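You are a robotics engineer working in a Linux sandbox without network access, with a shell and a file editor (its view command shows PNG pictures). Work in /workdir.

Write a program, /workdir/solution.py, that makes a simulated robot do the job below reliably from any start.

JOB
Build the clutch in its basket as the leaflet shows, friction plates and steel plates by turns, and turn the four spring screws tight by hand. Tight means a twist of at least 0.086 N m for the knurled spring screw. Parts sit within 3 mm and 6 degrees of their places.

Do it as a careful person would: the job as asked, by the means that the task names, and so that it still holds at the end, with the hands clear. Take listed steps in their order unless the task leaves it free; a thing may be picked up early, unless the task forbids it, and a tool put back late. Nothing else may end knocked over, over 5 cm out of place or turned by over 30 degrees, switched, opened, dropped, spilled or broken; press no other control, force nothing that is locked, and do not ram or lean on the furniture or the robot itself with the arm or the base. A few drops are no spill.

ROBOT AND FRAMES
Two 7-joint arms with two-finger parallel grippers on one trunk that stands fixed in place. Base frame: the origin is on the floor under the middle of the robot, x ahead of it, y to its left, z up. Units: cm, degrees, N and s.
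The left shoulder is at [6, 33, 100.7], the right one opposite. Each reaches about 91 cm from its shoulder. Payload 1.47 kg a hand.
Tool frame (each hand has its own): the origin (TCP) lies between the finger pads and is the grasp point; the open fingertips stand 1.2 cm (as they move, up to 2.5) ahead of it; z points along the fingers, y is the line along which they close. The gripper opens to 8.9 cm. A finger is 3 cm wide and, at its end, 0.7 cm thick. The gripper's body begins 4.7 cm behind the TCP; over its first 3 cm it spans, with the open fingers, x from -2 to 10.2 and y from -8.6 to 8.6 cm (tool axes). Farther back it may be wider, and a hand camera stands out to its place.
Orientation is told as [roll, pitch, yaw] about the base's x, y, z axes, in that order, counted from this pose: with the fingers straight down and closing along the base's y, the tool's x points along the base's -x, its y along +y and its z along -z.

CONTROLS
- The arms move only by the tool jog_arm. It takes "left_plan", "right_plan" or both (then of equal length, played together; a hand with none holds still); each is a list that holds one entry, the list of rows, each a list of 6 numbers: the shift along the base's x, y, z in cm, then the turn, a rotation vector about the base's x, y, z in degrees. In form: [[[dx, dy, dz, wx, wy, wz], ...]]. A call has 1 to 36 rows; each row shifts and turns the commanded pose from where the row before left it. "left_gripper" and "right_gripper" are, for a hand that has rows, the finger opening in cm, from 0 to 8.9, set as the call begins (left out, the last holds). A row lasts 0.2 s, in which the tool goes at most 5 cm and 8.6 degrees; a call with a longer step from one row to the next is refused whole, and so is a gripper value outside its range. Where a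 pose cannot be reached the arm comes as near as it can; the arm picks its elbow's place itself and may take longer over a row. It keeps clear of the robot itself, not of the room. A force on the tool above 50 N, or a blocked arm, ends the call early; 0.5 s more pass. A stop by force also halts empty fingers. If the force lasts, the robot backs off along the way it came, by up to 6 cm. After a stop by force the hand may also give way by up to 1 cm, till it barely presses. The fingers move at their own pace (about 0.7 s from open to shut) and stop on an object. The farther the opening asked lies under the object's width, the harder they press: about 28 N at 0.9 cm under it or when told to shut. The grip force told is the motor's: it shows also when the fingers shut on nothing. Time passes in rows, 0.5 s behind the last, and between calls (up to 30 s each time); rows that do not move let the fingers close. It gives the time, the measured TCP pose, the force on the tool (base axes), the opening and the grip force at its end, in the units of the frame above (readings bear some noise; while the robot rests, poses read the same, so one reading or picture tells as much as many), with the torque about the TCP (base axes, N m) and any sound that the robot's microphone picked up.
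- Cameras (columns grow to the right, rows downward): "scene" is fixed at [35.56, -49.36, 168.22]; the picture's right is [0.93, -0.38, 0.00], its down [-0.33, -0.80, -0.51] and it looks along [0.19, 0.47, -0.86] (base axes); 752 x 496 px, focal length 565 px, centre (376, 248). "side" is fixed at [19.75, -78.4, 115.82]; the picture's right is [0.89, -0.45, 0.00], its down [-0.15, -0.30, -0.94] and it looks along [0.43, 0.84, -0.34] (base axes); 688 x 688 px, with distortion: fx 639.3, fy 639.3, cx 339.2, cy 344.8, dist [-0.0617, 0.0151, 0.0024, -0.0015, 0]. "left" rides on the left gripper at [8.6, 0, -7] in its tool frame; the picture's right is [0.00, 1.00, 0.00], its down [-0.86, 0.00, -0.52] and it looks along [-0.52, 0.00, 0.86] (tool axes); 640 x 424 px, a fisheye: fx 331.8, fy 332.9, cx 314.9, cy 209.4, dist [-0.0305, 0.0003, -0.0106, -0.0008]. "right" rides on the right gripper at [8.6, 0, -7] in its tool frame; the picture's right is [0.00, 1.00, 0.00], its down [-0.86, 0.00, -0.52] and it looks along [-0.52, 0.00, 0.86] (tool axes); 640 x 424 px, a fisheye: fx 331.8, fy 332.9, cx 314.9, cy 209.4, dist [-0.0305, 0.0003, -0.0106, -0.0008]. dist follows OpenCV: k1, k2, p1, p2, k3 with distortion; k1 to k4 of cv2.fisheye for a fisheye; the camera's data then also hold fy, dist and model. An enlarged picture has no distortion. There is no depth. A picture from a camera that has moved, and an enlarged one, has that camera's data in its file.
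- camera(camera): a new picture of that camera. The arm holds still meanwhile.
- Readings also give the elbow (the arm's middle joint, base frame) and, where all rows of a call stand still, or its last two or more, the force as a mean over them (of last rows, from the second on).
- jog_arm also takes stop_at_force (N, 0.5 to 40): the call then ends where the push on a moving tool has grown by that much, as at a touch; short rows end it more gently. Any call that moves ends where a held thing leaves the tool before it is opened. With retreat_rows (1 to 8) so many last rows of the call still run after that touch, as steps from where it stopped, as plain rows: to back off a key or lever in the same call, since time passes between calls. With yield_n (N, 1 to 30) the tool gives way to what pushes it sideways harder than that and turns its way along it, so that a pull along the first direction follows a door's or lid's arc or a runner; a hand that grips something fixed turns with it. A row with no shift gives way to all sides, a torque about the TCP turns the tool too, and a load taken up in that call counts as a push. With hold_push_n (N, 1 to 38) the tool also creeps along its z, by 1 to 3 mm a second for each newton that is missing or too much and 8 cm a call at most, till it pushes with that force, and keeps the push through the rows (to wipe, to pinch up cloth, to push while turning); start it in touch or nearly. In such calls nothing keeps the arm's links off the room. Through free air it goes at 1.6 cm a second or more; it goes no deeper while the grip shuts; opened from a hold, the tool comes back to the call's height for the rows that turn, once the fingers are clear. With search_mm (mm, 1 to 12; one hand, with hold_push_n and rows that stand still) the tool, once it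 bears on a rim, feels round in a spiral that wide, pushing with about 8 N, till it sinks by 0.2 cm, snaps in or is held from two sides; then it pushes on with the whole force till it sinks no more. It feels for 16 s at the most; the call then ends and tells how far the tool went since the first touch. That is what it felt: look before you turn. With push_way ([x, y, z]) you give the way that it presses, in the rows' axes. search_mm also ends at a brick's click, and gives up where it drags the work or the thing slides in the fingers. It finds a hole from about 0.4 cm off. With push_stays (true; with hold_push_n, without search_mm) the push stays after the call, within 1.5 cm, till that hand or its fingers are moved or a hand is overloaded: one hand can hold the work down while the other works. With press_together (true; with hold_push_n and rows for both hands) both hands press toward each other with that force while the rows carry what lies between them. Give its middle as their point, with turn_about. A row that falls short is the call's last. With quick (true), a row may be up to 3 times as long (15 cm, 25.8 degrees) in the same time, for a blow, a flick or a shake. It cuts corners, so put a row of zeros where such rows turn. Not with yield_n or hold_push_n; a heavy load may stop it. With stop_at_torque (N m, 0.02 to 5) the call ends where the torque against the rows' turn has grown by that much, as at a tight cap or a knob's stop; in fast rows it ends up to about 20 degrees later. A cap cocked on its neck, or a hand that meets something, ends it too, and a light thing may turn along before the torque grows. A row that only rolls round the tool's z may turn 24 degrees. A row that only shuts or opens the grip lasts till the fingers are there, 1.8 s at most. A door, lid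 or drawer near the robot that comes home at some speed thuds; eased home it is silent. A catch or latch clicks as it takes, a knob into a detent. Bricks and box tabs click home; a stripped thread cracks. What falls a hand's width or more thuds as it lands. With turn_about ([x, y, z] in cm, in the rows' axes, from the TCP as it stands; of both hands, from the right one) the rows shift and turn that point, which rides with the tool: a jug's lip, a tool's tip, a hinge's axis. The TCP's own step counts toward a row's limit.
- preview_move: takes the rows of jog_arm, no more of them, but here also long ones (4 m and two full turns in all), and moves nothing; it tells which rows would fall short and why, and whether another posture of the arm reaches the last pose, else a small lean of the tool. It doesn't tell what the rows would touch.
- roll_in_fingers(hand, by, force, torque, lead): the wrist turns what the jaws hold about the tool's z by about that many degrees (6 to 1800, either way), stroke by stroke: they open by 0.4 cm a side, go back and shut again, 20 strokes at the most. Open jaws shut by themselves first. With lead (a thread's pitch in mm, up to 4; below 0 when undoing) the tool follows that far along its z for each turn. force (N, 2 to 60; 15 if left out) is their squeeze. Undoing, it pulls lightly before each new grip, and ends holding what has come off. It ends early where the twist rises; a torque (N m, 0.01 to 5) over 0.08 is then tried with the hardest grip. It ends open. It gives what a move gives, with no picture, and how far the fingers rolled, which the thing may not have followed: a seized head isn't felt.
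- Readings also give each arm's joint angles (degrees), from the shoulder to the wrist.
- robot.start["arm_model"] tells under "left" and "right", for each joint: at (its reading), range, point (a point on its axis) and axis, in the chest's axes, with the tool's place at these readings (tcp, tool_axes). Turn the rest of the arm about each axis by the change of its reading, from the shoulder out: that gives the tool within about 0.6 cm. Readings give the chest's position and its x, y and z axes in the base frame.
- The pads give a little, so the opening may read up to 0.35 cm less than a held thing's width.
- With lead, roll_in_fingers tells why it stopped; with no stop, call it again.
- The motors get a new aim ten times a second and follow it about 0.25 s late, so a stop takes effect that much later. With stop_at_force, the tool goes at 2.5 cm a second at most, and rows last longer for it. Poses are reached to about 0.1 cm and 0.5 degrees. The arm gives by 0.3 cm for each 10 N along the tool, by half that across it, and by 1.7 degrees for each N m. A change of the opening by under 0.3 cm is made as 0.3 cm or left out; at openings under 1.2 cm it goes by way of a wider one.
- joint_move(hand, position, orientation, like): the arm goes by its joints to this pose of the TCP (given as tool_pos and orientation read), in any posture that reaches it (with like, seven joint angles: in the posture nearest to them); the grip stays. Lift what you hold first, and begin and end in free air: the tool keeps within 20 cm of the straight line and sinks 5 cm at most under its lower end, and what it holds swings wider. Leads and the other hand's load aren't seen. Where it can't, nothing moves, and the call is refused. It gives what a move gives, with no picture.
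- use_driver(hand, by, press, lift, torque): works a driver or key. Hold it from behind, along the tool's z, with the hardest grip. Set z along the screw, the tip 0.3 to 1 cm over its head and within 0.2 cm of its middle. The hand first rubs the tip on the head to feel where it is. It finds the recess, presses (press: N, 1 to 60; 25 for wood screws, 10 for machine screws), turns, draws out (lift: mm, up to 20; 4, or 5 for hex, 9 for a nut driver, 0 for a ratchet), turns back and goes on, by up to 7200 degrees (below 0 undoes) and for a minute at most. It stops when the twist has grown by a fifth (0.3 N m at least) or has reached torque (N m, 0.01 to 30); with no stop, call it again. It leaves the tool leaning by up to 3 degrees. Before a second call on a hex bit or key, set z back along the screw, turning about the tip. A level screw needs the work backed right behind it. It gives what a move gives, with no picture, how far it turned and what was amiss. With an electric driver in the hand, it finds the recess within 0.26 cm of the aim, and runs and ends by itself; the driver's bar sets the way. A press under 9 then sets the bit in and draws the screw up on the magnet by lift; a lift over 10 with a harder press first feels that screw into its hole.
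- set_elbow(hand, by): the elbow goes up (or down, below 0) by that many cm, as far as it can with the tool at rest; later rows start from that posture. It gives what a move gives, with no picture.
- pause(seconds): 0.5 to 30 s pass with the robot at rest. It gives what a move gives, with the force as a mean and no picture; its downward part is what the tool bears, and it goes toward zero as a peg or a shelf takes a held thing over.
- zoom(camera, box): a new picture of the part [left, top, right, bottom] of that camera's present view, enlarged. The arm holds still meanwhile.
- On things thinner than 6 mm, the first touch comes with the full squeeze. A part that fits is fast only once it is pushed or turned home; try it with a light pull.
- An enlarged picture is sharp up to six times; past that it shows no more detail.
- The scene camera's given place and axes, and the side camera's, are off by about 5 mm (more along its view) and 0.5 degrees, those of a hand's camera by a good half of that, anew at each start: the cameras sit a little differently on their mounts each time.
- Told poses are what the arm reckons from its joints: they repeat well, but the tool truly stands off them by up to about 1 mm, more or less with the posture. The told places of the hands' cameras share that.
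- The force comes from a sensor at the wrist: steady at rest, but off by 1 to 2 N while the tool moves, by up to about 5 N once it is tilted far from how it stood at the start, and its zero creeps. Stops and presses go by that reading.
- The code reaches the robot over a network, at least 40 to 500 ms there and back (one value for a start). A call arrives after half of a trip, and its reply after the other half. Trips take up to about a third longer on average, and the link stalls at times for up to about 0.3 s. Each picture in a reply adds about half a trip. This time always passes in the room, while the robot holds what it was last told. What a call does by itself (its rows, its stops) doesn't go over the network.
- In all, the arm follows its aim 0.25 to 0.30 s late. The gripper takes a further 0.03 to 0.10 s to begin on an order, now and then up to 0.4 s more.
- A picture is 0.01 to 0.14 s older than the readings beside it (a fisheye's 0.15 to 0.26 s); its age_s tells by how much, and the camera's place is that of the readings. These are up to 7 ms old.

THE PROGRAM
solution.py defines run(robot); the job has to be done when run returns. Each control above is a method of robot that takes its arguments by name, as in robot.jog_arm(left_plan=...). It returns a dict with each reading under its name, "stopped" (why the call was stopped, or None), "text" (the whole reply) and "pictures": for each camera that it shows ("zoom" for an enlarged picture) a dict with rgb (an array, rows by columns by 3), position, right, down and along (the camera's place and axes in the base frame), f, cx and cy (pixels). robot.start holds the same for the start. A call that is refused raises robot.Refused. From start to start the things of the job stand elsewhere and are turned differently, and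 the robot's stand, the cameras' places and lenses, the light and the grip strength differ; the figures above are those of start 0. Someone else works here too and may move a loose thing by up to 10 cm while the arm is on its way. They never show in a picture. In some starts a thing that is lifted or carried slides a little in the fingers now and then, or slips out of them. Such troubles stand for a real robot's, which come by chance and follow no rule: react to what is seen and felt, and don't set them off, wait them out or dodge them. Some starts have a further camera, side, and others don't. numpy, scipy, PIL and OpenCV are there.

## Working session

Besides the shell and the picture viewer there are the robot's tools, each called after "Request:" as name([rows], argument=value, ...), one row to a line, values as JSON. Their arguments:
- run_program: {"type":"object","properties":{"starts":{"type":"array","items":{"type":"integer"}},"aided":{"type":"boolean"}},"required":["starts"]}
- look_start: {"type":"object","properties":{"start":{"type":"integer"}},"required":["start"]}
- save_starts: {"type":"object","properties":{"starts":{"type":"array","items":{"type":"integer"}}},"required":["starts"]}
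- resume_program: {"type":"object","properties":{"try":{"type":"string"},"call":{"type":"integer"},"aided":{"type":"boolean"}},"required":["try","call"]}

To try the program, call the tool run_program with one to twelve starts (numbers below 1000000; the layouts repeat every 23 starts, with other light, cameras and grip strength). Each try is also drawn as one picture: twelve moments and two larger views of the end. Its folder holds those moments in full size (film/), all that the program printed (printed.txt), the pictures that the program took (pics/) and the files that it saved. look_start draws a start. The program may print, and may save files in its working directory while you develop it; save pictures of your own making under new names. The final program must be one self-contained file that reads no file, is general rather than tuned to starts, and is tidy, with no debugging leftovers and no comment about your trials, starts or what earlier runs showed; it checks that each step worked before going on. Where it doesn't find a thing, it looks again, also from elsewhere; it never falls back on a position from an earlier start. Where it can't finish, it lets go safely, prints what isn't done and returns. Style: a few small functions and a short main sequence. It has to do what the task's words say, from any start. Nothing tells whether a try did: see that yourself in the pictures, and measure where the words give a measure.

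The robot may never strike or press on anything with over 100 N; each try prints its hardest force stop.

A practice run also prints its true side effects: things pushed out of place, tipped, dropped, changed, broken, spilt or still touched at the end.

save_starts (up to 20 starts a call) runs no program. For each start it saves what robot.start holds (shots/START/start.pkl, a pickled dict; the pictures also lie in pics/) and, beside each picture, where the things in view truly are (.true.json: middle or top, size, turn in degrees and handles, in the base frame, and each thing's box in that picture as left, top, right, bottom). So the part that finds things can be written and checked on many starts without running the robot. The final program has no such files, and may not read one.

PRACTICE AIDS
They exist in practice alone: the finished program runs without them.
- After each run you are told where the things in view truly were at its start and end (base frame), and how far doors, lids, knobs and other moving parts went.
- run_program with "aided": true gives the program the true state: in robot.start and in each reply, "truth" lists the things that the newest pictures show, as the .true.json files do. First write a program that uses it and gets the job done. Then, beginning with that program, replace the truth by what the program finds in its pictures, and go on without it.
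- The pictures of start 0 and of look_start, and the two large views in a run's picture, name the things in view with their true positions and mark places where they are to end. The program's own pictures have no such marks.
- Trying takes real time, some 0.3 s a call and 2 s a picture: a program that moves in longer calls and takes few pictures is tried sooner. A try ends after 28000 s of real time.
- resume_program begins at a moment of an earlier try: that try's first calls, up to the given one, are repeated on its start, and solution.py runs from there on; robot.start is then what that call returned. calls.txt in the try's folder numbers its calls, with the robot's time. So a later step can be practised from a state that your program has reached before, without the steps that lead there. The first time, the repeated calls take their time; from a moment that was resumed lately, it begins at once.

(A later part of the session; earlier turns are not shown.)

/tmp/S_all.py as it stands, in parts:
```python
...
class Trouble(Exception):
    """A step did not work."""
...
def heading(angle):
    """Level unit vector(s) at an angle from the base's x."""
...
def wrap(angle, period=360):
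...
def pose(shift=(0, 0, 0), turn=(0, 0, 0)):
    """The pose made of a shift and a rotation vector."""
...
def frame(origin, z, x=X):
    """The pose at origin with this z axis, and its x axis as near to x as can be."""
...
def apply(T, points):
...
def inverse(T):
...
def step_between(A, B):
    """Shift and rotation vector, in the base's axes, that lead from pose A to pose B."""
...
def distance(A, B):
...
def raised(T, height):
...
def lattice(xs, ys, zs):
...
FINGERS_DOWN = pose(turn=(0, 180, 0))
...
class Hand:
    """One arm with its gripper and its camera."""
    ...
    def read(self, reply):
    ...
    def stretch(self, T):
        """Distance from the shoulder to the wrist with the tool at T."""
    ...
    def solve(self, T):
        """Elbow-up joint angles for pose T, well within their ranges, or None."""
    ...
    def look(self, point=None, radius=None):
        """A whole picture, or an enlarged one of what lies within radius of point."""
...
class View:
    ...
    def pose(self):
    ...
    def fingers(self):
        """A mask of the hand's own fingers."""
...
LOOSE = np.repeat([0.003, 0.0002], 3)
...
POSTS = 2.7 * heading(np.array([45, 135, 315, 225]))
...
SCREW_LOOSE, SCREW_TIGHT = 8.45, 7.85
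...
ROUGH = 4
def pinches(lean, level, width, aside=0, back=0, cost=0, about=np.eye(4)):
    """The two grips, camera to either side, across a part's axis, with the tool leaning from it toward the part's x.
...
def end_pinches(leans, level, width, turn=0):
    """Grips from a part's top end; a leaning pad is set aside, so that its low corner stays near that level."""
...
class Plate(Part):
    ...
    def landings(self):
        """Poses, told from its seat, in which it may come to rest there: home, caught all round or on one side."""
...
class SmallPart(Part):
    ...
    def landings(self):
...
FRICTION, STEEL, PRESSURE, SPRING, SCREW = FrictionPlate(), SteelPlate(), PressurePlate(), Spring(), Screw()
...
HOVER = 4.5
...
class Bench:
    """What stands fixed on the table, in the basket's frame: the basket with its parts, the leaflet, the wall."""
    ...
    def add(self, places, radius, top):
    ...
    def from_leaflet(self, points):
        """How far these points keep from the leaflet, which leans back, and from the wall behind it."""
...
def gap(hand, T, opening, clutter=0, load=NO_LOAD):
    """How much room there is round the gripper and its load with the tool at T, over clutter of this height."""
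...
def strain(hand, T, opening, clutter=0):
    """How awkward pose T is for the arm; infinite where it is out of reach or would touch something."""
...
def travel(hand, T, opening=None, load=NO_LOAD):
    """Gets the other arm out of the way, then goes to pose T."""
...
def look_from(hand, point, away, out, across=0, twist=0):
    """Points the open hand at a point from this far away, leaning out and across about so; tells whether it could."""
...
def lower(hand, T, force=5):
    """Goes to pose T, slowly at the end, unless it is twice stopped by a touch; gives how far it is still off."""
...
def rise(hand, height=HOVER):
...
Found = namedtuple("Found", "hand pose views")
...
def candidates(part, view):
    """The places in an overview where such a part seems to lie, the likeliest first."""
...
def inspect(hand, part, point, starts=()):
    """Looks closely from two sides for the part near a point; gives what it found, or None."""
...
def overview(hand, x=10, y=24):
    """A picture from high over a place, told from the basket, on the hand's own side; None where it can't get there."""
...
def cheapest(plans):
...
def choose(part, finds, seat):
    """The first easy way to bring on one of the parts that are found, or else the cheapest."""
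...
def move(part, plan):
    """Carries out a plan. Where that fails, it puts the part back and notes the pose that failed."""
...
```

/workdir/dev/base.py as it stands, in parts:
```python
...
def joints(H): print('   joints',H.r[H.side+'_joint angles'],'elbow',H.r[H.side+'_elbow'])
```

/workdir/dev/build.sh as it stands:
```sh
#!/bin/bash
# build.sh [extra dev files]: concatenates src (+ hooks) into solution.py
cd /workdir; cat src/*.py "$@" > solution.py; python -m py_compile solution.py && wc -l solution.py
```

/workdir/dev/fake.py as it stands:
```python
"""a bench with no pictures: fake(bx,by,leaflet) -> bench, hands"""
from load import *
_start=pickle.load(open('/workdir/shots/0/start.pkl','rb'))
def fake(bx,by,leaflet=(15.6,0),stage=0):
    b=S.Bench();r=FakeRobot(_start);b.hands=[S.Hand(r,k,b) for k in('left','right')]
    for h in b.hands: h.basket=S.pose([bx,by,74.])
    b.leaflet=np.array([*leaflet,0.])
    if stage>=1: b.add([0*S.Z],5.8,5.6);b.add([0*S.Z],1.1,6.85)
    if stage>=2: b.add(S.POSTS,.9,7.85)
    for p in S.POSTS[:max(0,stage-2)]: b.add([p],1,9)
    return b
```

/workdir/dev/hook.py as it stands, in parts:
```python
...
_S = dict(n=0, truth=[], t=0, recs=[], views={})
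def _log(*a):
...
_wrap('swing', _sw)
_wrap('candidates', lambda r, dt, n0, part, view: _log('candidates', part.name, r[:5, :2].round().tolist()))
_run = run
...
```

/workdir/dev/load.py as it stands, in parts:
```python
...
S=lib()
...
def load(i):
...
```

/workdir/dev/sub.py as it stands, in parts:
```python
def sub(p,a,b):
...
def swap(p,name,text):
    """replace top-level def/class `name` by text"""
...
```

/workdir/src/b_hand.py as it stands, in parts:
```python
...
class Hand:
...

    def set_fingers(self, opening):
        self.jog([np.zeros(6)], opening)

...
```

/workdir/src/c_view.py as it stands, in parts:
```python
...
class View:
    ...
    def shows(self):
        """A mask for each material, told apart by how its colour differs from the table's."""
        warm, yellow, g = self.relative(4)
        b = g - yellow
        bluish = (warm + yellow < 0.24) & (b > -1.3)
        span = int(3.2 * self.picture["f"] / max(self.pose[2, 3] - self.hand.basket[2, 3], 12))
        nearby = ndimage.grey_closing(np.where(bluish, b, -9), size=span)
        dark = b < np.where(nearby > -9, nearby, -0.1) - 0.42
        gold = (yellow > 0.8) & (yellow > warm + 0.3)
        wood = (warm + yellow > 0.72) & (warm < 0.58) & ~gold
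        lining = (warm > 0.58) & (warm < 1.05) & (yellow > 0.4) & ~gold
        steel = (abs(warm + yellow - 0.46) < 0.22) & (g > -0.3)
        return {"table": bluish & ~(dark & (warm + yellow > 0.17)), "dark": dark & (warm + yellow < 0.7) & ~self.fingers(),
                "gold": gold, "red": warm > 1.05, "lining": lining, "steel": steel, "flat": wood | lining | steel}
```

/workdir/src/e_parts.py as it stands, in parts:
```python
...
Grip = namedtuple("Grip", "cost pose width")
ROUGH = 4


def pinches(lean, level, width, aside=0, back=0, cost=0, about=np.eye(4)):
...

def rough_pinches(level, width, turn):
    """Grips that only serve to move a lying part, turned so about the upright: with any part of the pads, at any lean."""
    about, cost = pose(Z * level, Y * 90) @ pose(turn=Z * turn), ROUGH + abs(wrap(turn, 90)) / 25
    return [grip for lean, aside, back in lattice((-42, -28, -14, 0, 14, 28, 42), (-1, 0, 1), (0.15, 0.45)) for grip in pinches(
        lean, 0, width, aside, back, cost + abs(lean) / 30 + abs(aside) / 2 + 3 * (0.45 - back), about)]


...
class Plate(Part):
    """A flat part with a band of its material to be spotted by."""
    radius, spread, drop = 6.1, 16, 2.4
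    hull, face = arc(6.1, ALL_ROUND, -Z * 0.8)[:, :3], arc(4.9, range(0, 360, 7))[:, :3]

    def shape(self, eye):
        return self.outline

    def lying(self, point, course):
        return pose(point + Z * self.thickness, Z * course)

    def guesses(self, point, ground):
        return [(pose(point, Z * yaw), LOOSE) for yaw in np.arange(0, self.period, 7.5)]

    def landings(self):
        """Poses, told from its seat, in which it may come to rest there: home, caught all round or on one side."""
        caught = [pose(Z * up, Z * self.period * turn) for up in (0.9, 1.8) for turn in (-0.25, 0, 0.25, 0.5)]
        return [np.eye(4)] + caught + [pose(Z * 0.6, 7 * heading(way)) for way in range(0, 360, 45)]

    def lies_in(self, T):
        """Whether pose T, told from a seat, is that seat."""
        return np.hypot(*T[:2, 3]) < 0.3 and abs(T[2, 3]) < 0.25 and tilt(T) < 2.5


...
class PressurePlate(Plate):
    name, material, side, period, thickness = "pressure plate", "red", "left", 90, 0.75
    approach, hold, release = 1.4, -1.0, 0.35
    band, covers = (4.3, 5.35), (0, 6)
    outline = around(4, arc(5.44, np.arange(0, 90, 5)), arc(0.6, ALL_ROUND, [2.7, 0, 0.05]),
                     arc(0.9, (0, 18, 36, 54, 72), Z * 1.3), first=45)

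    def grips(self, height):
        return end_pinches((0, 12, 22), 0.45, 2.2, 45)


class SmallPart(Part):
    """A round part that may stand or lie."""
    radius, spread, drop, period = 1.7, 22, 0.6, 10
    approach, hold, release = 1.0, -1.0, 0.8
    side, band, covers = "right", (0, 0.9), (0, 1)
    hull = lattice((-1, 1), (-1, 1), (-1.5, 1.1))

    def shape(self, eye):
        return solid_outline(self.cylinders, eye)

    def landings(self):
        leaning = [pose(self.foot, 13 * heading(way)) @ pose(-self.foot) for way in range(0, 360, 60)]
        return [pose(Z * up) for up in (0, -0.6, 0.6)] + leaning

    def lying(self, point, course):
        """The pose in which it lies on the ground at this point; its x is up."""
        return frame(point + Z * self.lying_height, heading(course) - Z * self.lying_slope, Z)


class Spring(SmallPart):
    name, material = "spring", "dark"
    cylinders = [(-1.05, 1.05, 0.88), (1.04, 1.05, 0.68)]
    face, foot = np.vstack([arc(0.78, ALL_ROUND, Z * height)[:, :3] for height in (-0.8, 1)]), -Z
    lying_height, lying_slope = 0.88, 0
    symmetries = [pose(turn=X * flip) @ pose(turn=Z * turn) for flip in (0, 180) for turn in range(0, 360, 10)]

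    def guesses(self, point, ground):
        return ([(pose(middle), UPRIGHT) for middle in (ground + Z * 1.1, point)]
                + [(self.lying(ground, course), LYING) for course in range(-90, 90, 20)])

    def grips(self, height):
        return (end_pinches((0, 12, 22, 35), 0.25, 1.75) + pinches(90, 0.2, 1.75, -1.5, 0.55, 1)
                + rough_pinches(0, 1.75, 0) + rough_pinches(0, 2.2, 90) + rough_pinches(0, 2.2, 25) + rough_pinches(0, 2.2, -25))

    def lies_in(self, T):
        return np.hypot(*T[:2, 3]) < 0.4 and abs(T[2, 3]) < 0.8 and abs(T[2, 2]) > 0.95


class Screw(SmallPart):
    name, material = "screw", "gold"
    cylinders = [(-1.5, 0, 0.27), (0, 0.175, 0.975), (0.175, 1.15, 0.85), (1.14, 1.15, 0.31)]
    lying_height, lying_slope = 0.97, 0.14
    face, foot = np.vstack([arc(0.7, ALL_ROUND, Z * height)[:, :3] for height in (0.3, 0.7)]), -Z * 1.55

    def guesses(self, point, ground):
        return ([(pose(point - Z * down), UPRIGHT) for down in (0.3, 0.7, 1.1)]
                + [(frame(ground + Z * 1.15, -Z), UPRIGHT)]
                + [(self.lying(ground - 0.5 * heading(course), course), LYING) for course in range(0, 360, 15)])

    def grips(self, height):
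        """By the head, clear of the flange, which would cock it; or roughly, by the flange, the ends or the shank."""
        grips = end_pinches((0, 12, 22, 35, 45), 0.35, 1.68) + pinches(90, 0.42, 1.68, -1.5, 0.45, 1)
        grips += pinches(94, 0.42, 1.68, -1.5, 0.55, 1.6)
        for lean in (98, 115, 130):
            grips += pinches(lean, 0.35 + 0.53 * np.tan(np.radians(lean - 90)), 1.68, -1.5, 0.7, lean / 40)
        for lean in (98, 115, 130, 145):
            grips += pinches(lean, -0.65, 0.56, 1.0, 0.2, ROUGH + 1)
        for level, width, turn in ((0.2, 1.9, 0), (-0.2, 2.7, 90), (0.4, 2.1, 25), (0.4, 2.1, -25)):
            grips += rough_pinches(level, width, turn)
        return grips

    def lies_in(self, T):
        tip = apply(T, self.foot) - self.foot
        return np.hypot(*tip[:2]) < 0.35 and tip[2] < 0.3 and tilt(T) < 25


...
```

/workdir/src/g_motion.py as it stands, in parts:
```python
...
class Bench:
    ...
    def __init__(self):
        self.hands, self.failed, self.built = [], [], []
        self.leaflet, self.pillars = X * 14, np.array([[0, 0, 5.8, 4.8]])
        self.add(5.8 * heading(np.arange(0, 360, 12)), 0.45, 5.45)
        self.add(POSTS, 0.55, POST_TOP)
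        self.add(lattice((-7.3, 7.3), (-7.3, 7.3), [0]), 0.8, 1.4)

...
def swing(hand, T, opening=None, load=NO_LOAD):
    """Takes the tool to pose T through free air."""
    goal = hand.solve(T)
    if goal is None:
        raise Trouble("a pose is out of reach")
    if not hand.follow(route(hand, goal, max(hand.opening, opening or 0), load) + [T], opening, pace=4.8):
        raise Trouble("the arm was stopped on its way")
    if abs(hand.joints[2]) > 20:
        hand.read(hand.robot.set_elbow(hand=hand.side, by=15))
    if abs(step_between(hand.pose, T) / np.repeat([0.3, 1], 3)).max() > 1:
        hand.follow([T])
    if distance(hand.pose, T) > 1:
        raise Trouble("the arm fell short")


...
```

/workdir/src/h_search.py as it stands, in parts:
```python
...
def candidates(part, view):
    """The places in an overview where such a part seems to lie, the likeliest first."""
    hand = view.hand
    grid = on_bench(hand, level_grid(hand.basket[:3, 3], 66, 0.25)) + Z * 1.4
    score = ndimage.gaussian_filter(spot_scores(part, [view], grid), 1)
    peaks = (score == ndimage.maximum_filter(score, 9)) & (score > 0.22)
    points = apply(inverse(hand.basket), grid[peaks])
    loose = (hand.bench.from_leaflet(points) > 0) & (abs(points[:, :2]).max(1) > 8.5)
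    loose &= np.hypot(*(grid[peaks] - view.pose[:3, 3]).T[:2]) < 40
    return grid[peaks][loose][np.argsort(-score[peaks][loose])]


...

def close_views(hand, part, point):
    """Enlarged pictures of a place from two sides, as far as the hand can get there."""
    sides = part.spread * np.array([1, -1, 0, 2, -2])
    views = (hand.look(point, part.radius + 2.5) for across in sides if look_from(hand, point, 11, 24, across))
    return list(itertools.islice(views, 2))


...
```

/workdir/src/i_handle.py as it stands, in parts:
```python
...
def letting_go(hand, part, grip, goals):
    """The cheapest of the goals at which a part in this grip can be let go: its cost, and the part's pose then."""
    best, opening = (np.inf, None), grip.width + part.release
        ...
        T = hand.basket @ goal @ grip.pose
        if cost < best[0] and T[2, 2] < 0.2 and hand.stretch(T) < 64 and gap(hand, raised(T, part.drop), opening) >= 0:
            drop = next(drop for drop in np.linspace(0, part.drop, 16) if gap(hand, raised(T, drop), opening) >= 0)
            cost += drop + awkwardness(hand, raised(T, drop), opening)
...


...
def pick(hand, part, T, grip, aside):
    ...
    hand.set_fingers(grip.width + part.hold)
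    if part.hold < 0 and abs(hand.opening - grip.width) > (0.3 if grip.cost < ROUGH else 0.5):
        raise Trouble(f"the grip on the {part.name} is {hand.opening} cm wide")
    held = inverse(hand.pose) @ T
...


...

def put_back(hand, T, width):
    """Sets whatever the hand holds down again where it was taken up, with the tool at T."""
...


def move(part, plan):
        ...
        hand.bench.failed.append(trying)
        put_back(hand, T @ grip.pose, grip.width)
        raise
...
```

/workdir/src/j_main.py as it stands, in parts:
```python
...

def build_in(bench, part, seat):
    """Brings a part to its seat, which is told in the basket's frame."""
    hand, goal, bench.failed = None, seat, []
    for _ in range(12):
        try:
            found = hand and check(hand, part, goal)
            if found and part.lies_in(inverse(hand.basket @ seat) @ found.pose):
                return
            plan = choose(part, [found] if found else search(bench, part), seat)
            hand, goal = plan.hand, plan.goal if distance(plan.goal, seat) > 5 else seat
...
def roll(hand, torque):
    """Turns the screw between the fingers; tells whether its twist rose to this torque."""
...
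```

View /tmp/v/a.png

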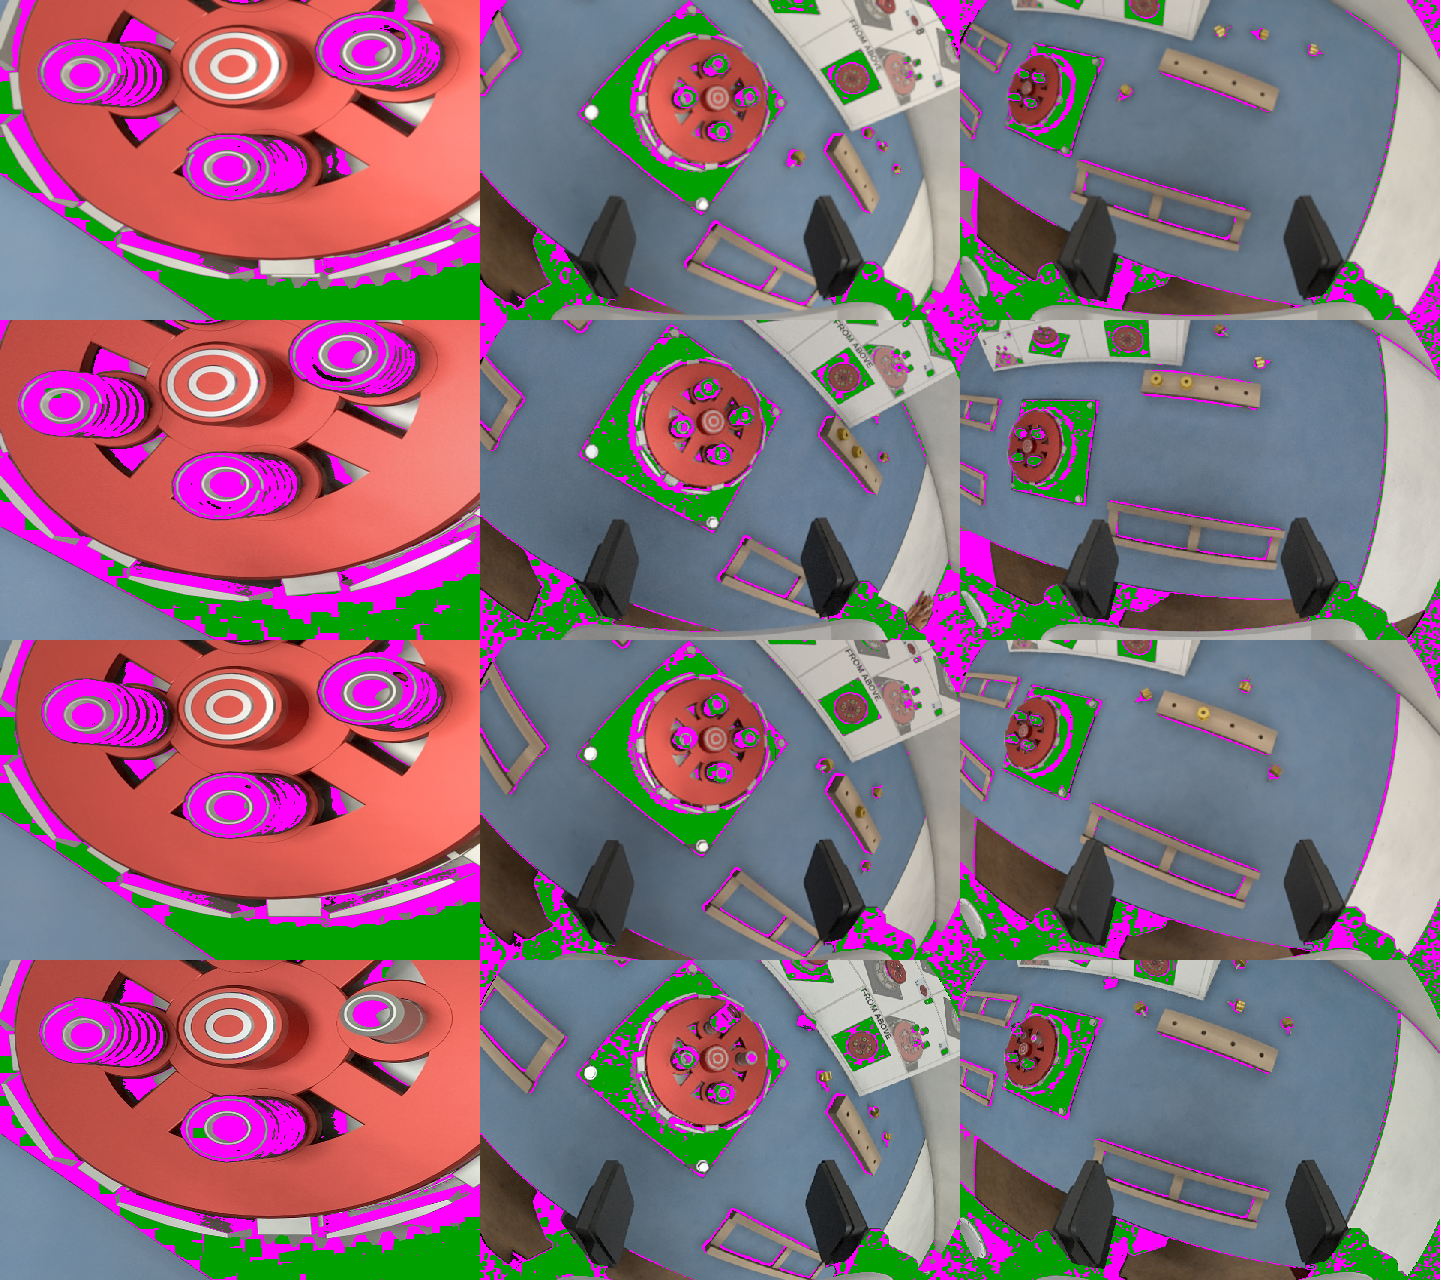

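```bash
cd /workdir; cat > /tmp/e.py <<'E'
from sub import *
# ---- parts
swap('e','rough_pinches','''
def rough_pinches(cylinders):
    """Grips that only serve to move a lying part: at any turn about the upright, any lean, with any part of the pads."""
    corners = np.array([(side * radius, height) for *ends, radius in cylinders for height in ends for side in (1, -1)])
    grips = []
    for turn in np.arange(-67.5, 91, 22.5):
        span = corners @ heading(turn)[:2]
        about = pose(turn=Y * 90) @ pose(turn=Z * turn) @ pose(Y * (span.max() + span.min()) / 2)
        for lean, aside, back in lattice(range(-42, 43, 14), (-1, 0, 1), (0.3, 0.55)):
            cost = ROUGH + abs(wrap(turn, 90)) / 25 + abs(lean) / 30 + abs(aside) / 2 + 3 * (0.55 - back)
            grips += pinches(lean, 0, np.ptp(span), aside, back, cost, about)
    return grips
''')
sub('e','''        return (end_pinches((0, 12, 22, 35), 0.25, 1.75) + pinches(90, 0.2, 1.75, -1.5, 0.55, 1)
                + rough_pinches(0, 1.75, 0) + rough_pinches(0, 2.2, 90) + rough_pinches(0, 2.2, 25) + rough_pinches(0, 2.2, -25))
''','''        grips = end_pinches((0, 12, 22, 35), 0.25, 1.75) + pinches(90, 0.2, 1.75, -1.5, 0.55, 1)
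        return grips + rough_pinches(self.cylinders)
''')
sub('e','''        for level, width, turn in ((0.2, 1.9, 0), (-0.2, 2.7, 90), (0.4, 2.1, 25), (0.4, 2.1, -25)):
            grips += rough_pinches(level, width, turn)
        return grips
''','''        return grips + rough_pinches(self.cylinders)
''')
sub('e','radius, spread, drop = 6.1, 16, 2.4','radius, spread, drops = 6.1, 16, np.linspace(0, 2.4, 16)')
sub('e','radius, spread, drop, period = 1.7, 22, 0.6, 10\n    approach, hold, release = 1.0, -1.0, 0.8','radius, spread, period = 1.7, 22, 10\n    approach, hold, release = 1.0, SHUT, 0.8')
sub('e','approach, hold, release = 1.4, -1.0, 0.35','approach, hold, release = 1.4, SHUT, 0.35')
sub('e','ROUGH = 4\n','ROUGH = 4\nSHUT = -9\n')
sub('e','name, material = "spring", "dark"','name, material, drops = "spring", "dark", np.linspace(0.3, 0.9, 13)')
sub('e','name, material = "screw", "gold"','name, material, drops = "screw", "gold", np.linspace(0, 0.6, 13)')
sub('e','''    def lies_in(self, T):
        """Whether pose T, told from a seat, is that seat."""''','''    def is_loose(self, point):
        """Whether such a part at this point, told in the basket's frame, has not been built in."""
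        return np.hypot(*point[:2]) > 3

    def lies_in(self, T):
        """Whether pose T, told from a seat, is that seat."""''')
sub('e','''    def lying(self, point, course):
        """The pose in which it lies''','''    def is_loose(self, point):
        return np.hypot(*(POSTS - point).T[:2]).min() > 1.2

    def lying(self, point, course):
        """The pose in which it lies''')
# ---- handling
sub('i','''gap(hand, raised(T, part.drop), opening) >= 0:
            drop = next(drop for drop in np.linspace(0, part.drop, 16) if gap''','''gap(hand, raised(T, part.drops[-1]), opening) >= 0:
            drop = next(drop for drop in part.drops if gap''')
sub('i','''    if part.hold < 0 and abs(hand.opening - grip.width) > (0.3 if grip.cost < ROUGH else 0.5):
''','''    if part.hold == SHUT and not (grip.width - 0.3 if grip.cost < ROUGH else 0.25) < hand.opening < grip.width + 0.3:
''')
swap('i','put_back','''
def put_back(hand, T, open_width):
    """Sets whatever the hand holds down again where it was taken up, with the tool at T."""
    holding = hand.opening > 0.25 and abs(hand.opening - open_width) > 0.4
    if holding and distance(hand.pose, T) > 0.5:
        if distance(hand.pose, raised(T, HOVER)) > HOVER:
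            rise(hand)
            travel(hand, raised(T, HOVER))
        lower(hand, T)
''')
sub('i','put_back(hand, T @ grip.pose, grip.width)','put_back(hand, T @ grip.pose, grip.width + part.approach)')
# ---- motion
sub('b','''    def set_fingers(self, opening):''','''    def right_posture(self, joints):
        """Brings an elbow that has swung aside up again, with the tool where it is, which these joint angles give."""
        T = self.pose
        if abs(self.joints[2]) > 20:
            self.read(self.robot.set_elbow(hand=self.side, by=15))
        if abs(self.joints[2]) > 60:
            angles = Rotation.from_matrix((T @ inverse(FINGERS_DOWN))[:3, :3]).as_euler("xyz", degrees=True)
            with suppress(self.robot.Refused):
                self.read(self.robot.joint_move(
                    hand=self.side, position=T[:3, 3].tolist(), orientation=angles.tolist(), like=joints.tolist()))

    def set_fingers(self, opening):''')
sub('g','''    if abs(hand.joints[2]) > 20:
        hand.read(hand.robot.set_elbow(hand=hand.side, by=15))
''','''    hand.right_posture(goal)
''')
sub('g','self.hands, self.failed, self.built = [], [], []','self.hands, self.failed = [], []')
# ---- search
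sub('h','''    points = apply(inverse(hand.basket), grid[peaks])
    loose = (hand.bench.from_leaflet(points) > 0) & (abs(points[:, :2]).max(1) > 8.5)
    loose &= np.hypot(*(grid[peaks] - view.pose[:3, 3]).T[:2]) < 40
    return grid[peaks][loose][np.argsort(-score[peaks][loose])]
''','''    peaks &= np.hypot(*(grid - view.pose[:3, 3]).T[:2]).T < 40
    places = grid[peaks][np.argsort(-score[peaks])]
    return [place for place, told in zip(places, apply(inverse(hand.basket), places))
            if hand.bench.from_leaflet(told) > 0 and part.is_loose(told)]
''')
swap('h','close_views','''
def close_views(hand, point, radius, spread):
    """Enlarged pictures of a place from two sides, as far as the hand can get there."""
    sides = spread * np.array([1, -1, 0, 2, -2])
    views = (hand.look(point, radius) for across in sides if look_from(hand, point, 11, 24, across))
    return list(itertools.islice(views, 2))
''')
sub('h','close_views(hand, part, point)\n','close_views(hand, point, part.radius + 2.5, part.spread)\n')
swap('h','search','''
def overviews(hand):
    """Yields pictures of one stretch of the table after another, and at last of the basket's base."""
    for x, y in ((10, 24), (24, 32), (-2, 4), (4, 42)):
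        yield from filter(None, [overview(hand, x, y)])
    yield from close_views(hand, apply(hand.basket, Z * 6), 12, 22)


def search(bench, part):
    """Yields the loose parts of a kind as it finds them, first on the side where they belong."""
    for hand in sorted(bench.hands, key=lambda hand: hand.side != part.side):
        tried = []
        for view in overviews(hand):
            for point in candidates(part, view)[:6]:
                if all(np.linalg.norm(point - other) > 2 for other in tried):
                    tried.append(point)
                    found = inspect(hand, part, point)
                    if found and part.is_loose(apply(inverse(hand.basket), found.pose[:3, 3])):
                        yield found
''')
sub('c','''        gold = (yellow > 0.8)''','''        patch = max(span // 12, 2)
        grey = ndimage.binary_opening(abs(cv2.blur(warm + yellow, (patch, patch)) - 0.49) < 0.055, np.ones((2 * patch,) * 2))
        gold = (yellow > 0.8)''')
sub('c','dark & (warm + yellow < 0.7) & ~self.fingers()','dark & (warm + yellow < 0.7) & ~grey & ~self.fingers()')
# ---- main
sub('j','''def build_in(bench, part, seat):
    """Brings a part to its seat, which is told in the basket's frame."""
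    hand, goal, bench.failed = None, seat, []
    for _ in range(12):''','''def build_in(bench, part, seat, hand=None):
    """Brings a part to its seat, told in the basket's frame; with a hand, that first looks whether it is there.

    Tells whether anything had to be done.
    """
    goal, bench.failed = seat, []
    for attempt in range(12):''')
sub('j','''found.pose):
                return
''','''found.pose):
                return attempt > 0
''')
swap('j','tighten','''
def tighten(hand, post, height):
    """Turns a screw that stands this high in its post; tells whether it got tight."""
    grip = pinches(0, 0.35, 1.7)[0]
    ways = [hand.basket @ pose(post + Z * height, Z * turn) @ grip.pose for turn in (45, 135, 225, 315)]
    T = min(ways, key=lambda way: strain(hand, raised(way, HOVER), 3.6))
    travel(hand, raised(T, HOVER), 3.6)
    tight = lower(hand, T) < 0.4 and roll(hand, 0.12) and roll(hand, 0.14)
    hand.set_fingers(3)
    rise(hand)
    return tight
''')
E
dev/py /tmp/e.py; sed -n '/^def roll/,$p' src/j_main.py
```

```text
def roll(hand, torque):
    """Turns the screw between the fingers; tells whether its twist rose to this torque."""
    for _ in range(4):
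        reply = hand.read(hand.robot.roll_in_fingers(hand=hand.side, by=1800, force=15, torque=torque, lead=1))
        if "stopped" in reply["text"]:
            return "rose to the torque" in reply["text"]
    return False


def tighten(hand, post, height):
    """Turns a screw that stands this high in its post; tells whether it got tight."""
    grip = pinches(0, 0.35, 1.7)[0]
    ways = [hand.basket @ pose(post + Z * height, Z * turn) @ grip.pose for turn in (45, 135, 225, 315)]
    T = min(ways, key=lambda way: strain(hand, raised(way, HOVER), 3.6))
    travel(hand, raised(T, HOVER), 3.6)
    tight = lower(hand, T) < 0.4 and roll(hand, 0.12) and roll(hand, 0.14)
    hand.set_fingers(3)
    rise(hand)
    return tight


def build(bench):
    for part, top in ((FRICTION, 3.87), (STEEL, 4.0), (FRICTION, 4.32), (STEEL, 4.45), (FRICTION, 4.77), (PRESSURE, 5.5)):
        build_in(bench, part, pose(Z * top))
    bench.add([0 * Z], 5.8, 5.6)
    bench.add([0 * Z], 1.1, 6.85)
    for post in POSTS:
        build_in(bench, SPRING, pose(post + Z * 6.7))
        bench.add([post], 0.9, 7.85)
    for post in POSTS:
        build_in(bench, SCREW, pose(post + Z * 8.5))
        tighten(bench, post)
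        bench.add([post], 1, 9)


def run(robot):
    bench = Bench()
    bench.hands = [Hand(robot, side, bench) for side in ("left", "right")]
    try:
        survey(bench)
        build(bench)
        print("The clutch is built and its four screws are tight.")
    except (Trouble, robot.Refused) as trouble:
        print(f"The clutch is not finished: {trouble}. The steps after that are not done.")
    for hand in bench.hands:
        with suppress(Trouble, robot.Refused):
            park(hand)
```

```bash
cd /workdir; cat > /tmp/e.py <<'E'
from sub import *
swap('j','check','''
def check(bench, part, goal):
    """Looks how a part has come to rest that was to go to a goal in the basket's frame, first with the nearer hand."""
    for hand in sorted(bench.hands, key=lambda hand: distance(hand.pose, hand.basket @ goal)):
        T = hand.basket @ goal
        found = inspect(hand, part, T[:3, 3], [(T @ landing, LOOSE) for landing in part.landings()])
        if found:
            return found
''')
swap('j','build_in','''
def build_in(bench, part, seat, look_first=False):
    """Sees to it that a part sits in its seat; gives how high it sits. Both are told in the basket's frame."""
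    goal, bench.failed = seat, []
    for _ in range(12):
        try:
            found = look_first and check(bench, part, goal)
            if found and part.lies_in(inverse(found.hand.basket @ seat) @ found.pose):
                return found.pose[2, 3] - found.hand.basket[2, 3]
            plan = choose(part, [found] if found else search(bench, part), seat)
            look_first, goal = True, plan.goal if distance(plan.goal, seat) > 5 else seat
            move(part, plan)
        except Trouble as trouble:
            print(f"{trouble}; looking again")
            goal = seat
    raise Trouble(f"a {part.name} is not in its place")
''')
swap('j','tighten','''
def tighten(bench, place):
    """Turns the screw that stands at this place; tells whether it got tight."""
    grip = pinches(0, 0.35, 1.7)[0]
    ways = [(hand, hand.basket @ pose(place, Z * turn) @ grip.pose) for hand in bench.hands for turn in (45, 135, 225, 315)]
    hand, T = min(ways, key=lambda way: strain(way[0], raised(way[1], HOVER), 3.6))
    try:
        travel(hand, raised(T, HOVER), 3.6)
    except Trouble as trouble:
        print(f"{trouble}; trying again")
        return False
    tight = lower(hand, T) < 0.4 and roll(hand, 0.12) and roll(hand, 0.14)
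    hand.set_fingers(3)
    rise(hand)
    return tight


def screw_down(bench, post):
    """Puts a screw into a post and turns it till it is tight and all the way down."""
    seat = pose(post + Z * (SCREW_LOOSE + 0.05))
    height = build_in(bench, SCREW, seat)
    for _ in range(4):
        tight = tighten(bench, post + Z * np.clip(height, SCREW_TIGHT, SCREW_LOOSE))
        height = build_in(bench, SCREW, seat, look_first=True)
        if tight and height < SCREW_TIGHT + 0.3:
            return
    raise Trouble("a screw is not tight")
''')
sub('j','''    for post in POSTS:
        build_in(bench, SCREW, pose(post + Z * 8.5))
        tighten(bench, post)
        bench.add([post], 1, 9)
''','''    for number, post in enumerate(POSTS):
        for unscrewed in POSTS[number:]:
            build_in(bench, SPRING, pose(unscrewed + Z * 6.7), look_first=True)
        screw_down(bench, post)
        bench.add([post], 1, 9)
''')
E
dev/py /tmp/e.py; sed -i 's/r\[:5, :2\].round().tolist()/[p[:2].round().tolist() for p in r[:5]]/' dev/hook.py
cat > dev/mc.py <<'E'
"""mc.py PART N zone: share of lying parts with no plan"""
from fake import *
import time
part={'screw':S.SCREW,'spring':S.SPRING}[sys.argv[1]];N=int(sys.argv[2]);zone=sys.argv[3]
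rng=np.random.default_rng(1)
S.surroundings=lambda p,f:(np.full((201,201),9.),)*2
bad=0;costs=[];t0=time.time()
for k in range(N):
    bx,by=rng.choice([59,64,64,54,44]),rng.choice([-1,4,9,14]);b=fake(bx,by,(15.6,rng.uniform(-2,0)),2)
    if zone=='far': p=np.array([bx+rng.uniform(8,25),by-rng.uniform(25.5,42),74])
    if zone=='edge': p=np.array([bx+rng.uniform(14,25),by-21+b.leaflet[1]-rng.uniform(2.5,5),74])
    if zone=='foot': p=np.array([bx+rng.uniform(10,14.4),by+rng.uniform(-21,21),74])
    if zone=='base':
        while 1:
            q=rng.uniform(-8,8,2)
            if np.hypot(*q)>7.9 and np.hypot(*(abs(q)-7.3))>1.8: break
        p=np.array([bx+q[0],by+q[1],74.8])
    if zone=='red':
        while 1:
            q=rng.uniform(-5,5,2)
            if 2.2<np.hypot(*q)<4.8 and np.hypot(*(abs(q)-1.91))>1.9: break
        p=np.array([bx+q[0],by+q[1],79.6])
    course=rng.uniform(0,360);T=part.lying(p,course);best=S.NO_PLAN
    for h in b.hands[::-1]:
        if h is b.hands[0] and h.stretch(S.frame(p,-S.Z))>=64: continue
        goals=[(abs(t)/120,S.inverse(h.basket)@part.lying(np.array([52,h.shoulder[1]*.8,74]),t)) for t in range(-180,180,30)]
        best=S.cheapest([best,S.plan(part,S.Found(h,T,[]),goals)])
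        if best.cost<9: break
    if best.hand is None: bad+=1;print('none',bx,by,p[:2],(p-[bx,by,0]-b.leaflet)[:2],round(course))
    else: costs.append(best.cost)
print(zone,bad,'of',N,np.percentile(costs,[25,50,75,95]),(time.time()-t0)/N)
E
(dev/py dev/mc.py screw 40 far; dev/py dev/mc.py screw 30 base) > /tmp/o1 & (dev/py dev/mc.py screw 40 edge; dev/py dev/mc.py screw 30 foot;  dev/py dev/mc.py screw 20 red) > /tmp/o2; wait; cat /tmp/o1 /tmp/o2
```

```text
far 0 of 40 [1.77 2.53 4.11 6.31] 1.068133795261383
base 0 of 30 [2.13 4.51 5.06 6.04] 1.390045658747355
none 64 4 [ 88.35 -21.21] [  8.75 -24.  ] 356
edge 1 of 40 [3.77 5.18 6.15 8.54] 0.8433200716972351
none 64 9 [76.74 20.62] [-2.86 13.39] 221
none 64 9 [77.82 14.55] [-1.78  6.69] 292
none 64 14 [77.38 15.08] [-2.22  2.49] 54
foot 3 of 30 [3.84 5.01 5.6  8.41] 0.8568245569864908
red 0 of 20 [1.87 4.96 5.66 7.67] 1.415796172618866
```

```bash
cd /workdir; cat > dev/resume.py <<'E'

# ======== dev: rebuild the program's state from a hooked run
def _bench(robot, name, stage):
    import json, types
    from PIL import Image
    D = '/workdir/keep/runs/' + name
    d = _pk.load(open(D + '/recs.pkl', 'rb')); now = robot.start
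    st = dict(d['model']); st['pictures'] = {k: dict(json.load(open(f'{D}/pics/000_{k}.json')), rgb=np.array(Image.open(f'{D}/pics/000_{k}.png').convert('RGB'))) for k in ('left', 'right')}
    robot.start = st; bench = Bench(); bench.hands = [Hand(robot, k, bench) for k in ('left', 'right')]
    rep = robot.pause(seconds=0.5); bench.leaflet = d['leaflet']; _S['bench'] = bench
    for h in bench.hands: h.camera, h.basket = d[h.side]['camera'], d[h.side]['basket']; h.read(rep); _S[h.side] = d[h.side]
    if stage >= 1: bench.add([0 * Z], 5.8, 5.6); bench.add([0 * Z], 1.1, 6.85)
    if stage >= 2: bench.add(POSTS, .9, 7.85)
    for p in POSTS[:max(0, stage - 2)]: bench.add([p], 1, 9)
    import shutil, os
    return bench
E
cat > /tmp/x.py <<'E'
def _run(robot):
    bench = _bench(robot, '028_start20', 3); h = bench.hands[1]
    T = h.pose; print(h.joints, T[:3, 3])
    h.right_posture(h.solve(T)); print(h.joints, step_between(T, h.pose), _S['t'])
    screw_down(bench, POSTS[1]); print('ok', h.joints)
E
dev/build.sh dev/hook.py dev/resume.py /tmp/x.py; sed -n 378,386p runs/028_start20/calls.txt
```

```text
1322 solution.py
378 1057.1 s zoom
379 1058.5 s camera
380 1067.4 s jog_arm
381 1069.2 s jog_arm
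382 1070.4 s set_elbow
383 1070.6 s zoom
384 1075.1 s jog_arm
385 1076.3 s jog_arm
386 1079.2 s jog_arm
```

Request:
resume_program(try="028_start20", call=382, aided=true)

```text
start 20: the program ran to its end; ended at 1349 s after 52 calls; force stops 0; side effects: none; picture: runs/031_start20/film.png
truly, at the start (base frame, cm): brown friction plate middle [29.0, 30.6, 75.5], turned -88.0 degrees; plain steel plate middle [28.3, -3.8, 75.5], turned -79.0 degrees; brown friction plate middle [28.4, 46.0, 75.5], turned -70.0 degrees; plain steel plate middle [28.3, -18.8, 75.5], turned -57.0 degrees; brown friction plate middle [45.0, 33.3, 75.5], turned -54.0 degrees; red pressure plate middle [44.4, 52.5, 76.4], turned 78.0 degrees; clutch spring middle [38.0, 0.0, 75.1], turned 154.0 degrees; clutch spring middle [47.2, -0.7, 75.1], turned 37.0 degrees; clutch spring middle [40.4, -7.3, 75.1], turned 141.0 degrees; clutch spring middle [39.4, -26.5, 75.1], turned -180.0 degrees; knurled spring screw middle [45.8, -8.7, 76.0], turned -82.0 degrees; knurled spring screw middle [59.6, -13.1, 75.0], turned 16.0 degrees; knurled spring screw middle [66.1, -12.0, 75.0], turned -53.0 degrees; knurled spring screw middle [54.7, -23.4, 75.0], turned -81.0 degrees; leaflet middle [63.9, 14.0, 87.3], turned -90.0 degrees; wooden plate rest middle [28.3, -11.3, 74.7], turned -90.0 degrees
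truly, at the end (base frame, cm): brown friction plate middle [38.9, 14.0, 78.6], turned 0.0 degrees; plain steel plate middle [39.0, 14.0, 78.4], turned 0.0 degrees; brown friction plate middle [39.0, 14.0, 77.7], turned -90.0 degrees; plain steel plate middle [38.9, 14.0, 78.0], turned 30.0 degrees; brown friction plate middle [39.0, 14.0, 78.2], turned -45.0 degrees; red pressure plate middle [39.0, 14.0, 79.8], turned -90.0 degrees; clutch spring middle [37.1, 15.9, 80.7], turned 171.0 degrees; clutch spring middle [40.9, 15.9, 80.7], turned 54.0 degrees; clutch spring middle [37.2, 12.0, 80.7], turned 164.0 degrees; clutch spring middle [40.9, 12.0, 80.7], turned -140.0 degrees; knurled spring screw middle [40.9, 15.9, 81.6], turned -16.0 degrees; knurled spring screw middle [37.1, 15.9, 81.6], turned -25.0 degrees; knurled spring screw middle [66.1, -12.0, 75.0], turned -53.0 degrees; knurled spring screw middle [54.7, -23.4, 75.0], turned -81.0 degrees; wooden plate rest middle [46.1, 40.9, 74.7], turned -95.0 degrees; wooden plate rest middle [28.7, 38.3, 74.7], turned -88.0 degrees
[ 171.7  -37.4 -150.9   99.   -20.7   40.2  135.7] [ 65.21 -14.16  81.3 ]
[ 16.9  33.6  -0.2  99.3   5.8  38.6 118.9] [ 0.03  0.03  0.03 -0.16  0.15  0.01] 1076.9
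ok [ 46.    6.   22.1 125.9 -48.1  36.7  42. ]
```

```bash
cd /workdir; cat > /tmp/x.py <<'E'
_place = place
_DROPS = {'spring': [(-8, -4, 5.5), (4.3, 0, 8.0)], 'screw': [(5, -7.8, 5), (-4.3, 0.2, 8.5)]}
def place(hand, part, held, goal):
    if _DROPS.get(part.name):
        p = apply(hand.basket, np.array(_DROPS[part.name].pop(0)))
        T = hand.pose @ held; T = pose(p - T[:3, 3]) @ T
        travel(hand, raised(T @ inverse(held), 6)); lower(hand, T @ inverse(held)); hand.set_fingers(4); _log('FORCED DROP')
        return
    _place(hand, part, held, goal)
def _run(robot):
    bench = _bench(robot, '028_start22', 1)
    try:
        for post in POSTS:
            build_in(bench, SPRING, pose(post + Z * 6.7))
            bench.add([post], 0.9, 7.85)
        for number, post in enumerate(POSTS):
            build_in(bench, SCREW, pose(post + Z * 8.5))
            bench.add([post], 1, 9.6)
    except Trouble as e: print(e)
E
dev/build.sh dev/hook.py dev/resume.py /tmp/x.py; sed -n 200,204p runs/028_start22/calls.txt
```

```text
1336 solution.py
200 427.5 s set_elbow
201 427.6 s zoom
202 428.8 s camera
203 433.1 s jog_arm
204 437.7 s jog_arm
```

Request:
resume_program(try="028_start22", call=202, aided=true)

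```text
start 22: the program ran to its end; ended at 1745 s after 554 calls; force stops 0; side effects: none; picture: runs/032_start22/film.png
truly, at the start (base frame, cm): brown friction plate middle [48.9, 31.9, 75.5], turned -87.0 degrees; plain steel plate middle [46.7, -7.2, 75.5], turned -76.0 degrees; brown friction plate middle [48.2, 47.3, 75.5], turned -69.0 degrees; plain steel plate middle [47.5, -22.2, 75.5], turned -54.0 degrees; brown friction plate middle [65.0, 33.3, 75.5], turned -54.0 degrees; red pressure plate middle [65.4, 57.4, 75.9], turned 14.0 degrees; clutch spring middle [60.9, -1.1, 75.1], turned -123.0 degrees; clutch spring middle [64.1, -11.6, 75.1], turned -19.0 degrees; clutch spring middle [61.1, -6.9, 75.1], turned -61.0 degrees; clutch spring middle [61.7, -20.0, 75.1], turned 56.0 degrees; knurled spring screw middle [70.2, -0.6, 75.0], turned -3.0 degrees; knurled spring screw middle [83.4, -12.0, 75.0], turned -10.0 degrees; knurled spring screw middle [76.0, -13.5, 75.0], turned -29.0 degrees; knurled spring screw middle [76.0, -22.6, 75.0], turned -26.0 degrees; wooden plate rest middle [48.6, 39.6, 74.7], turned -87.0 degrees; wooden plate rest middle [47.1, -14.7, 74.7], turned -87.0 degrees
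truly, at the end (base frame, cm): brown friction plate middle [59.0, 14.0, 78.6], turned -90.0 degrees; plain steel plate middle [59.0, 14.0, 78.4], turned -60.0 degrees; brown friction plate middle [59.0, 14.0, 78.2], turned -90.0 degrees; plain steel plate middle [59.0, 14.0, 78.0], turned -60.0 degrees; brown friction plate middle [59.0, 14.0, 77.7], turned -45.0 degrees; red pressure plate middle [59.0, 13.9, 79.8], turned -90.0 degrees; clutch spring middle [60.8, 12.1, 80.7], turned -126.0 degrees; clutch spring middle [57.1, 15.9, 80.7], turned 6.0 degrees; clutch spring middle [60.9, 15.8, 80.7], turned -47.0 degrees; clutch spring middle [57.1, 12.0, 80.7], turned 40.0 degrees; knurled spring screw middle [60.9, 15.9, 82.2], turned 27.0 degrees; knurled spring screw middle [57.1, 12.1, 82.2], turned -96.0 degrees; knurled spring screw middle [60.9, 12.1, 82.2], turned -98.0 degrees; knurled spring screw middle [57.1, 15.9, 82.2], turned 153.0 degrees; wooden plate rest middle [48.6, 39.6, 74.7], turned -87.0 degrees; wooden plate rest middle [47.1, -14.7, 74.7], turned -87.0 degrees
```

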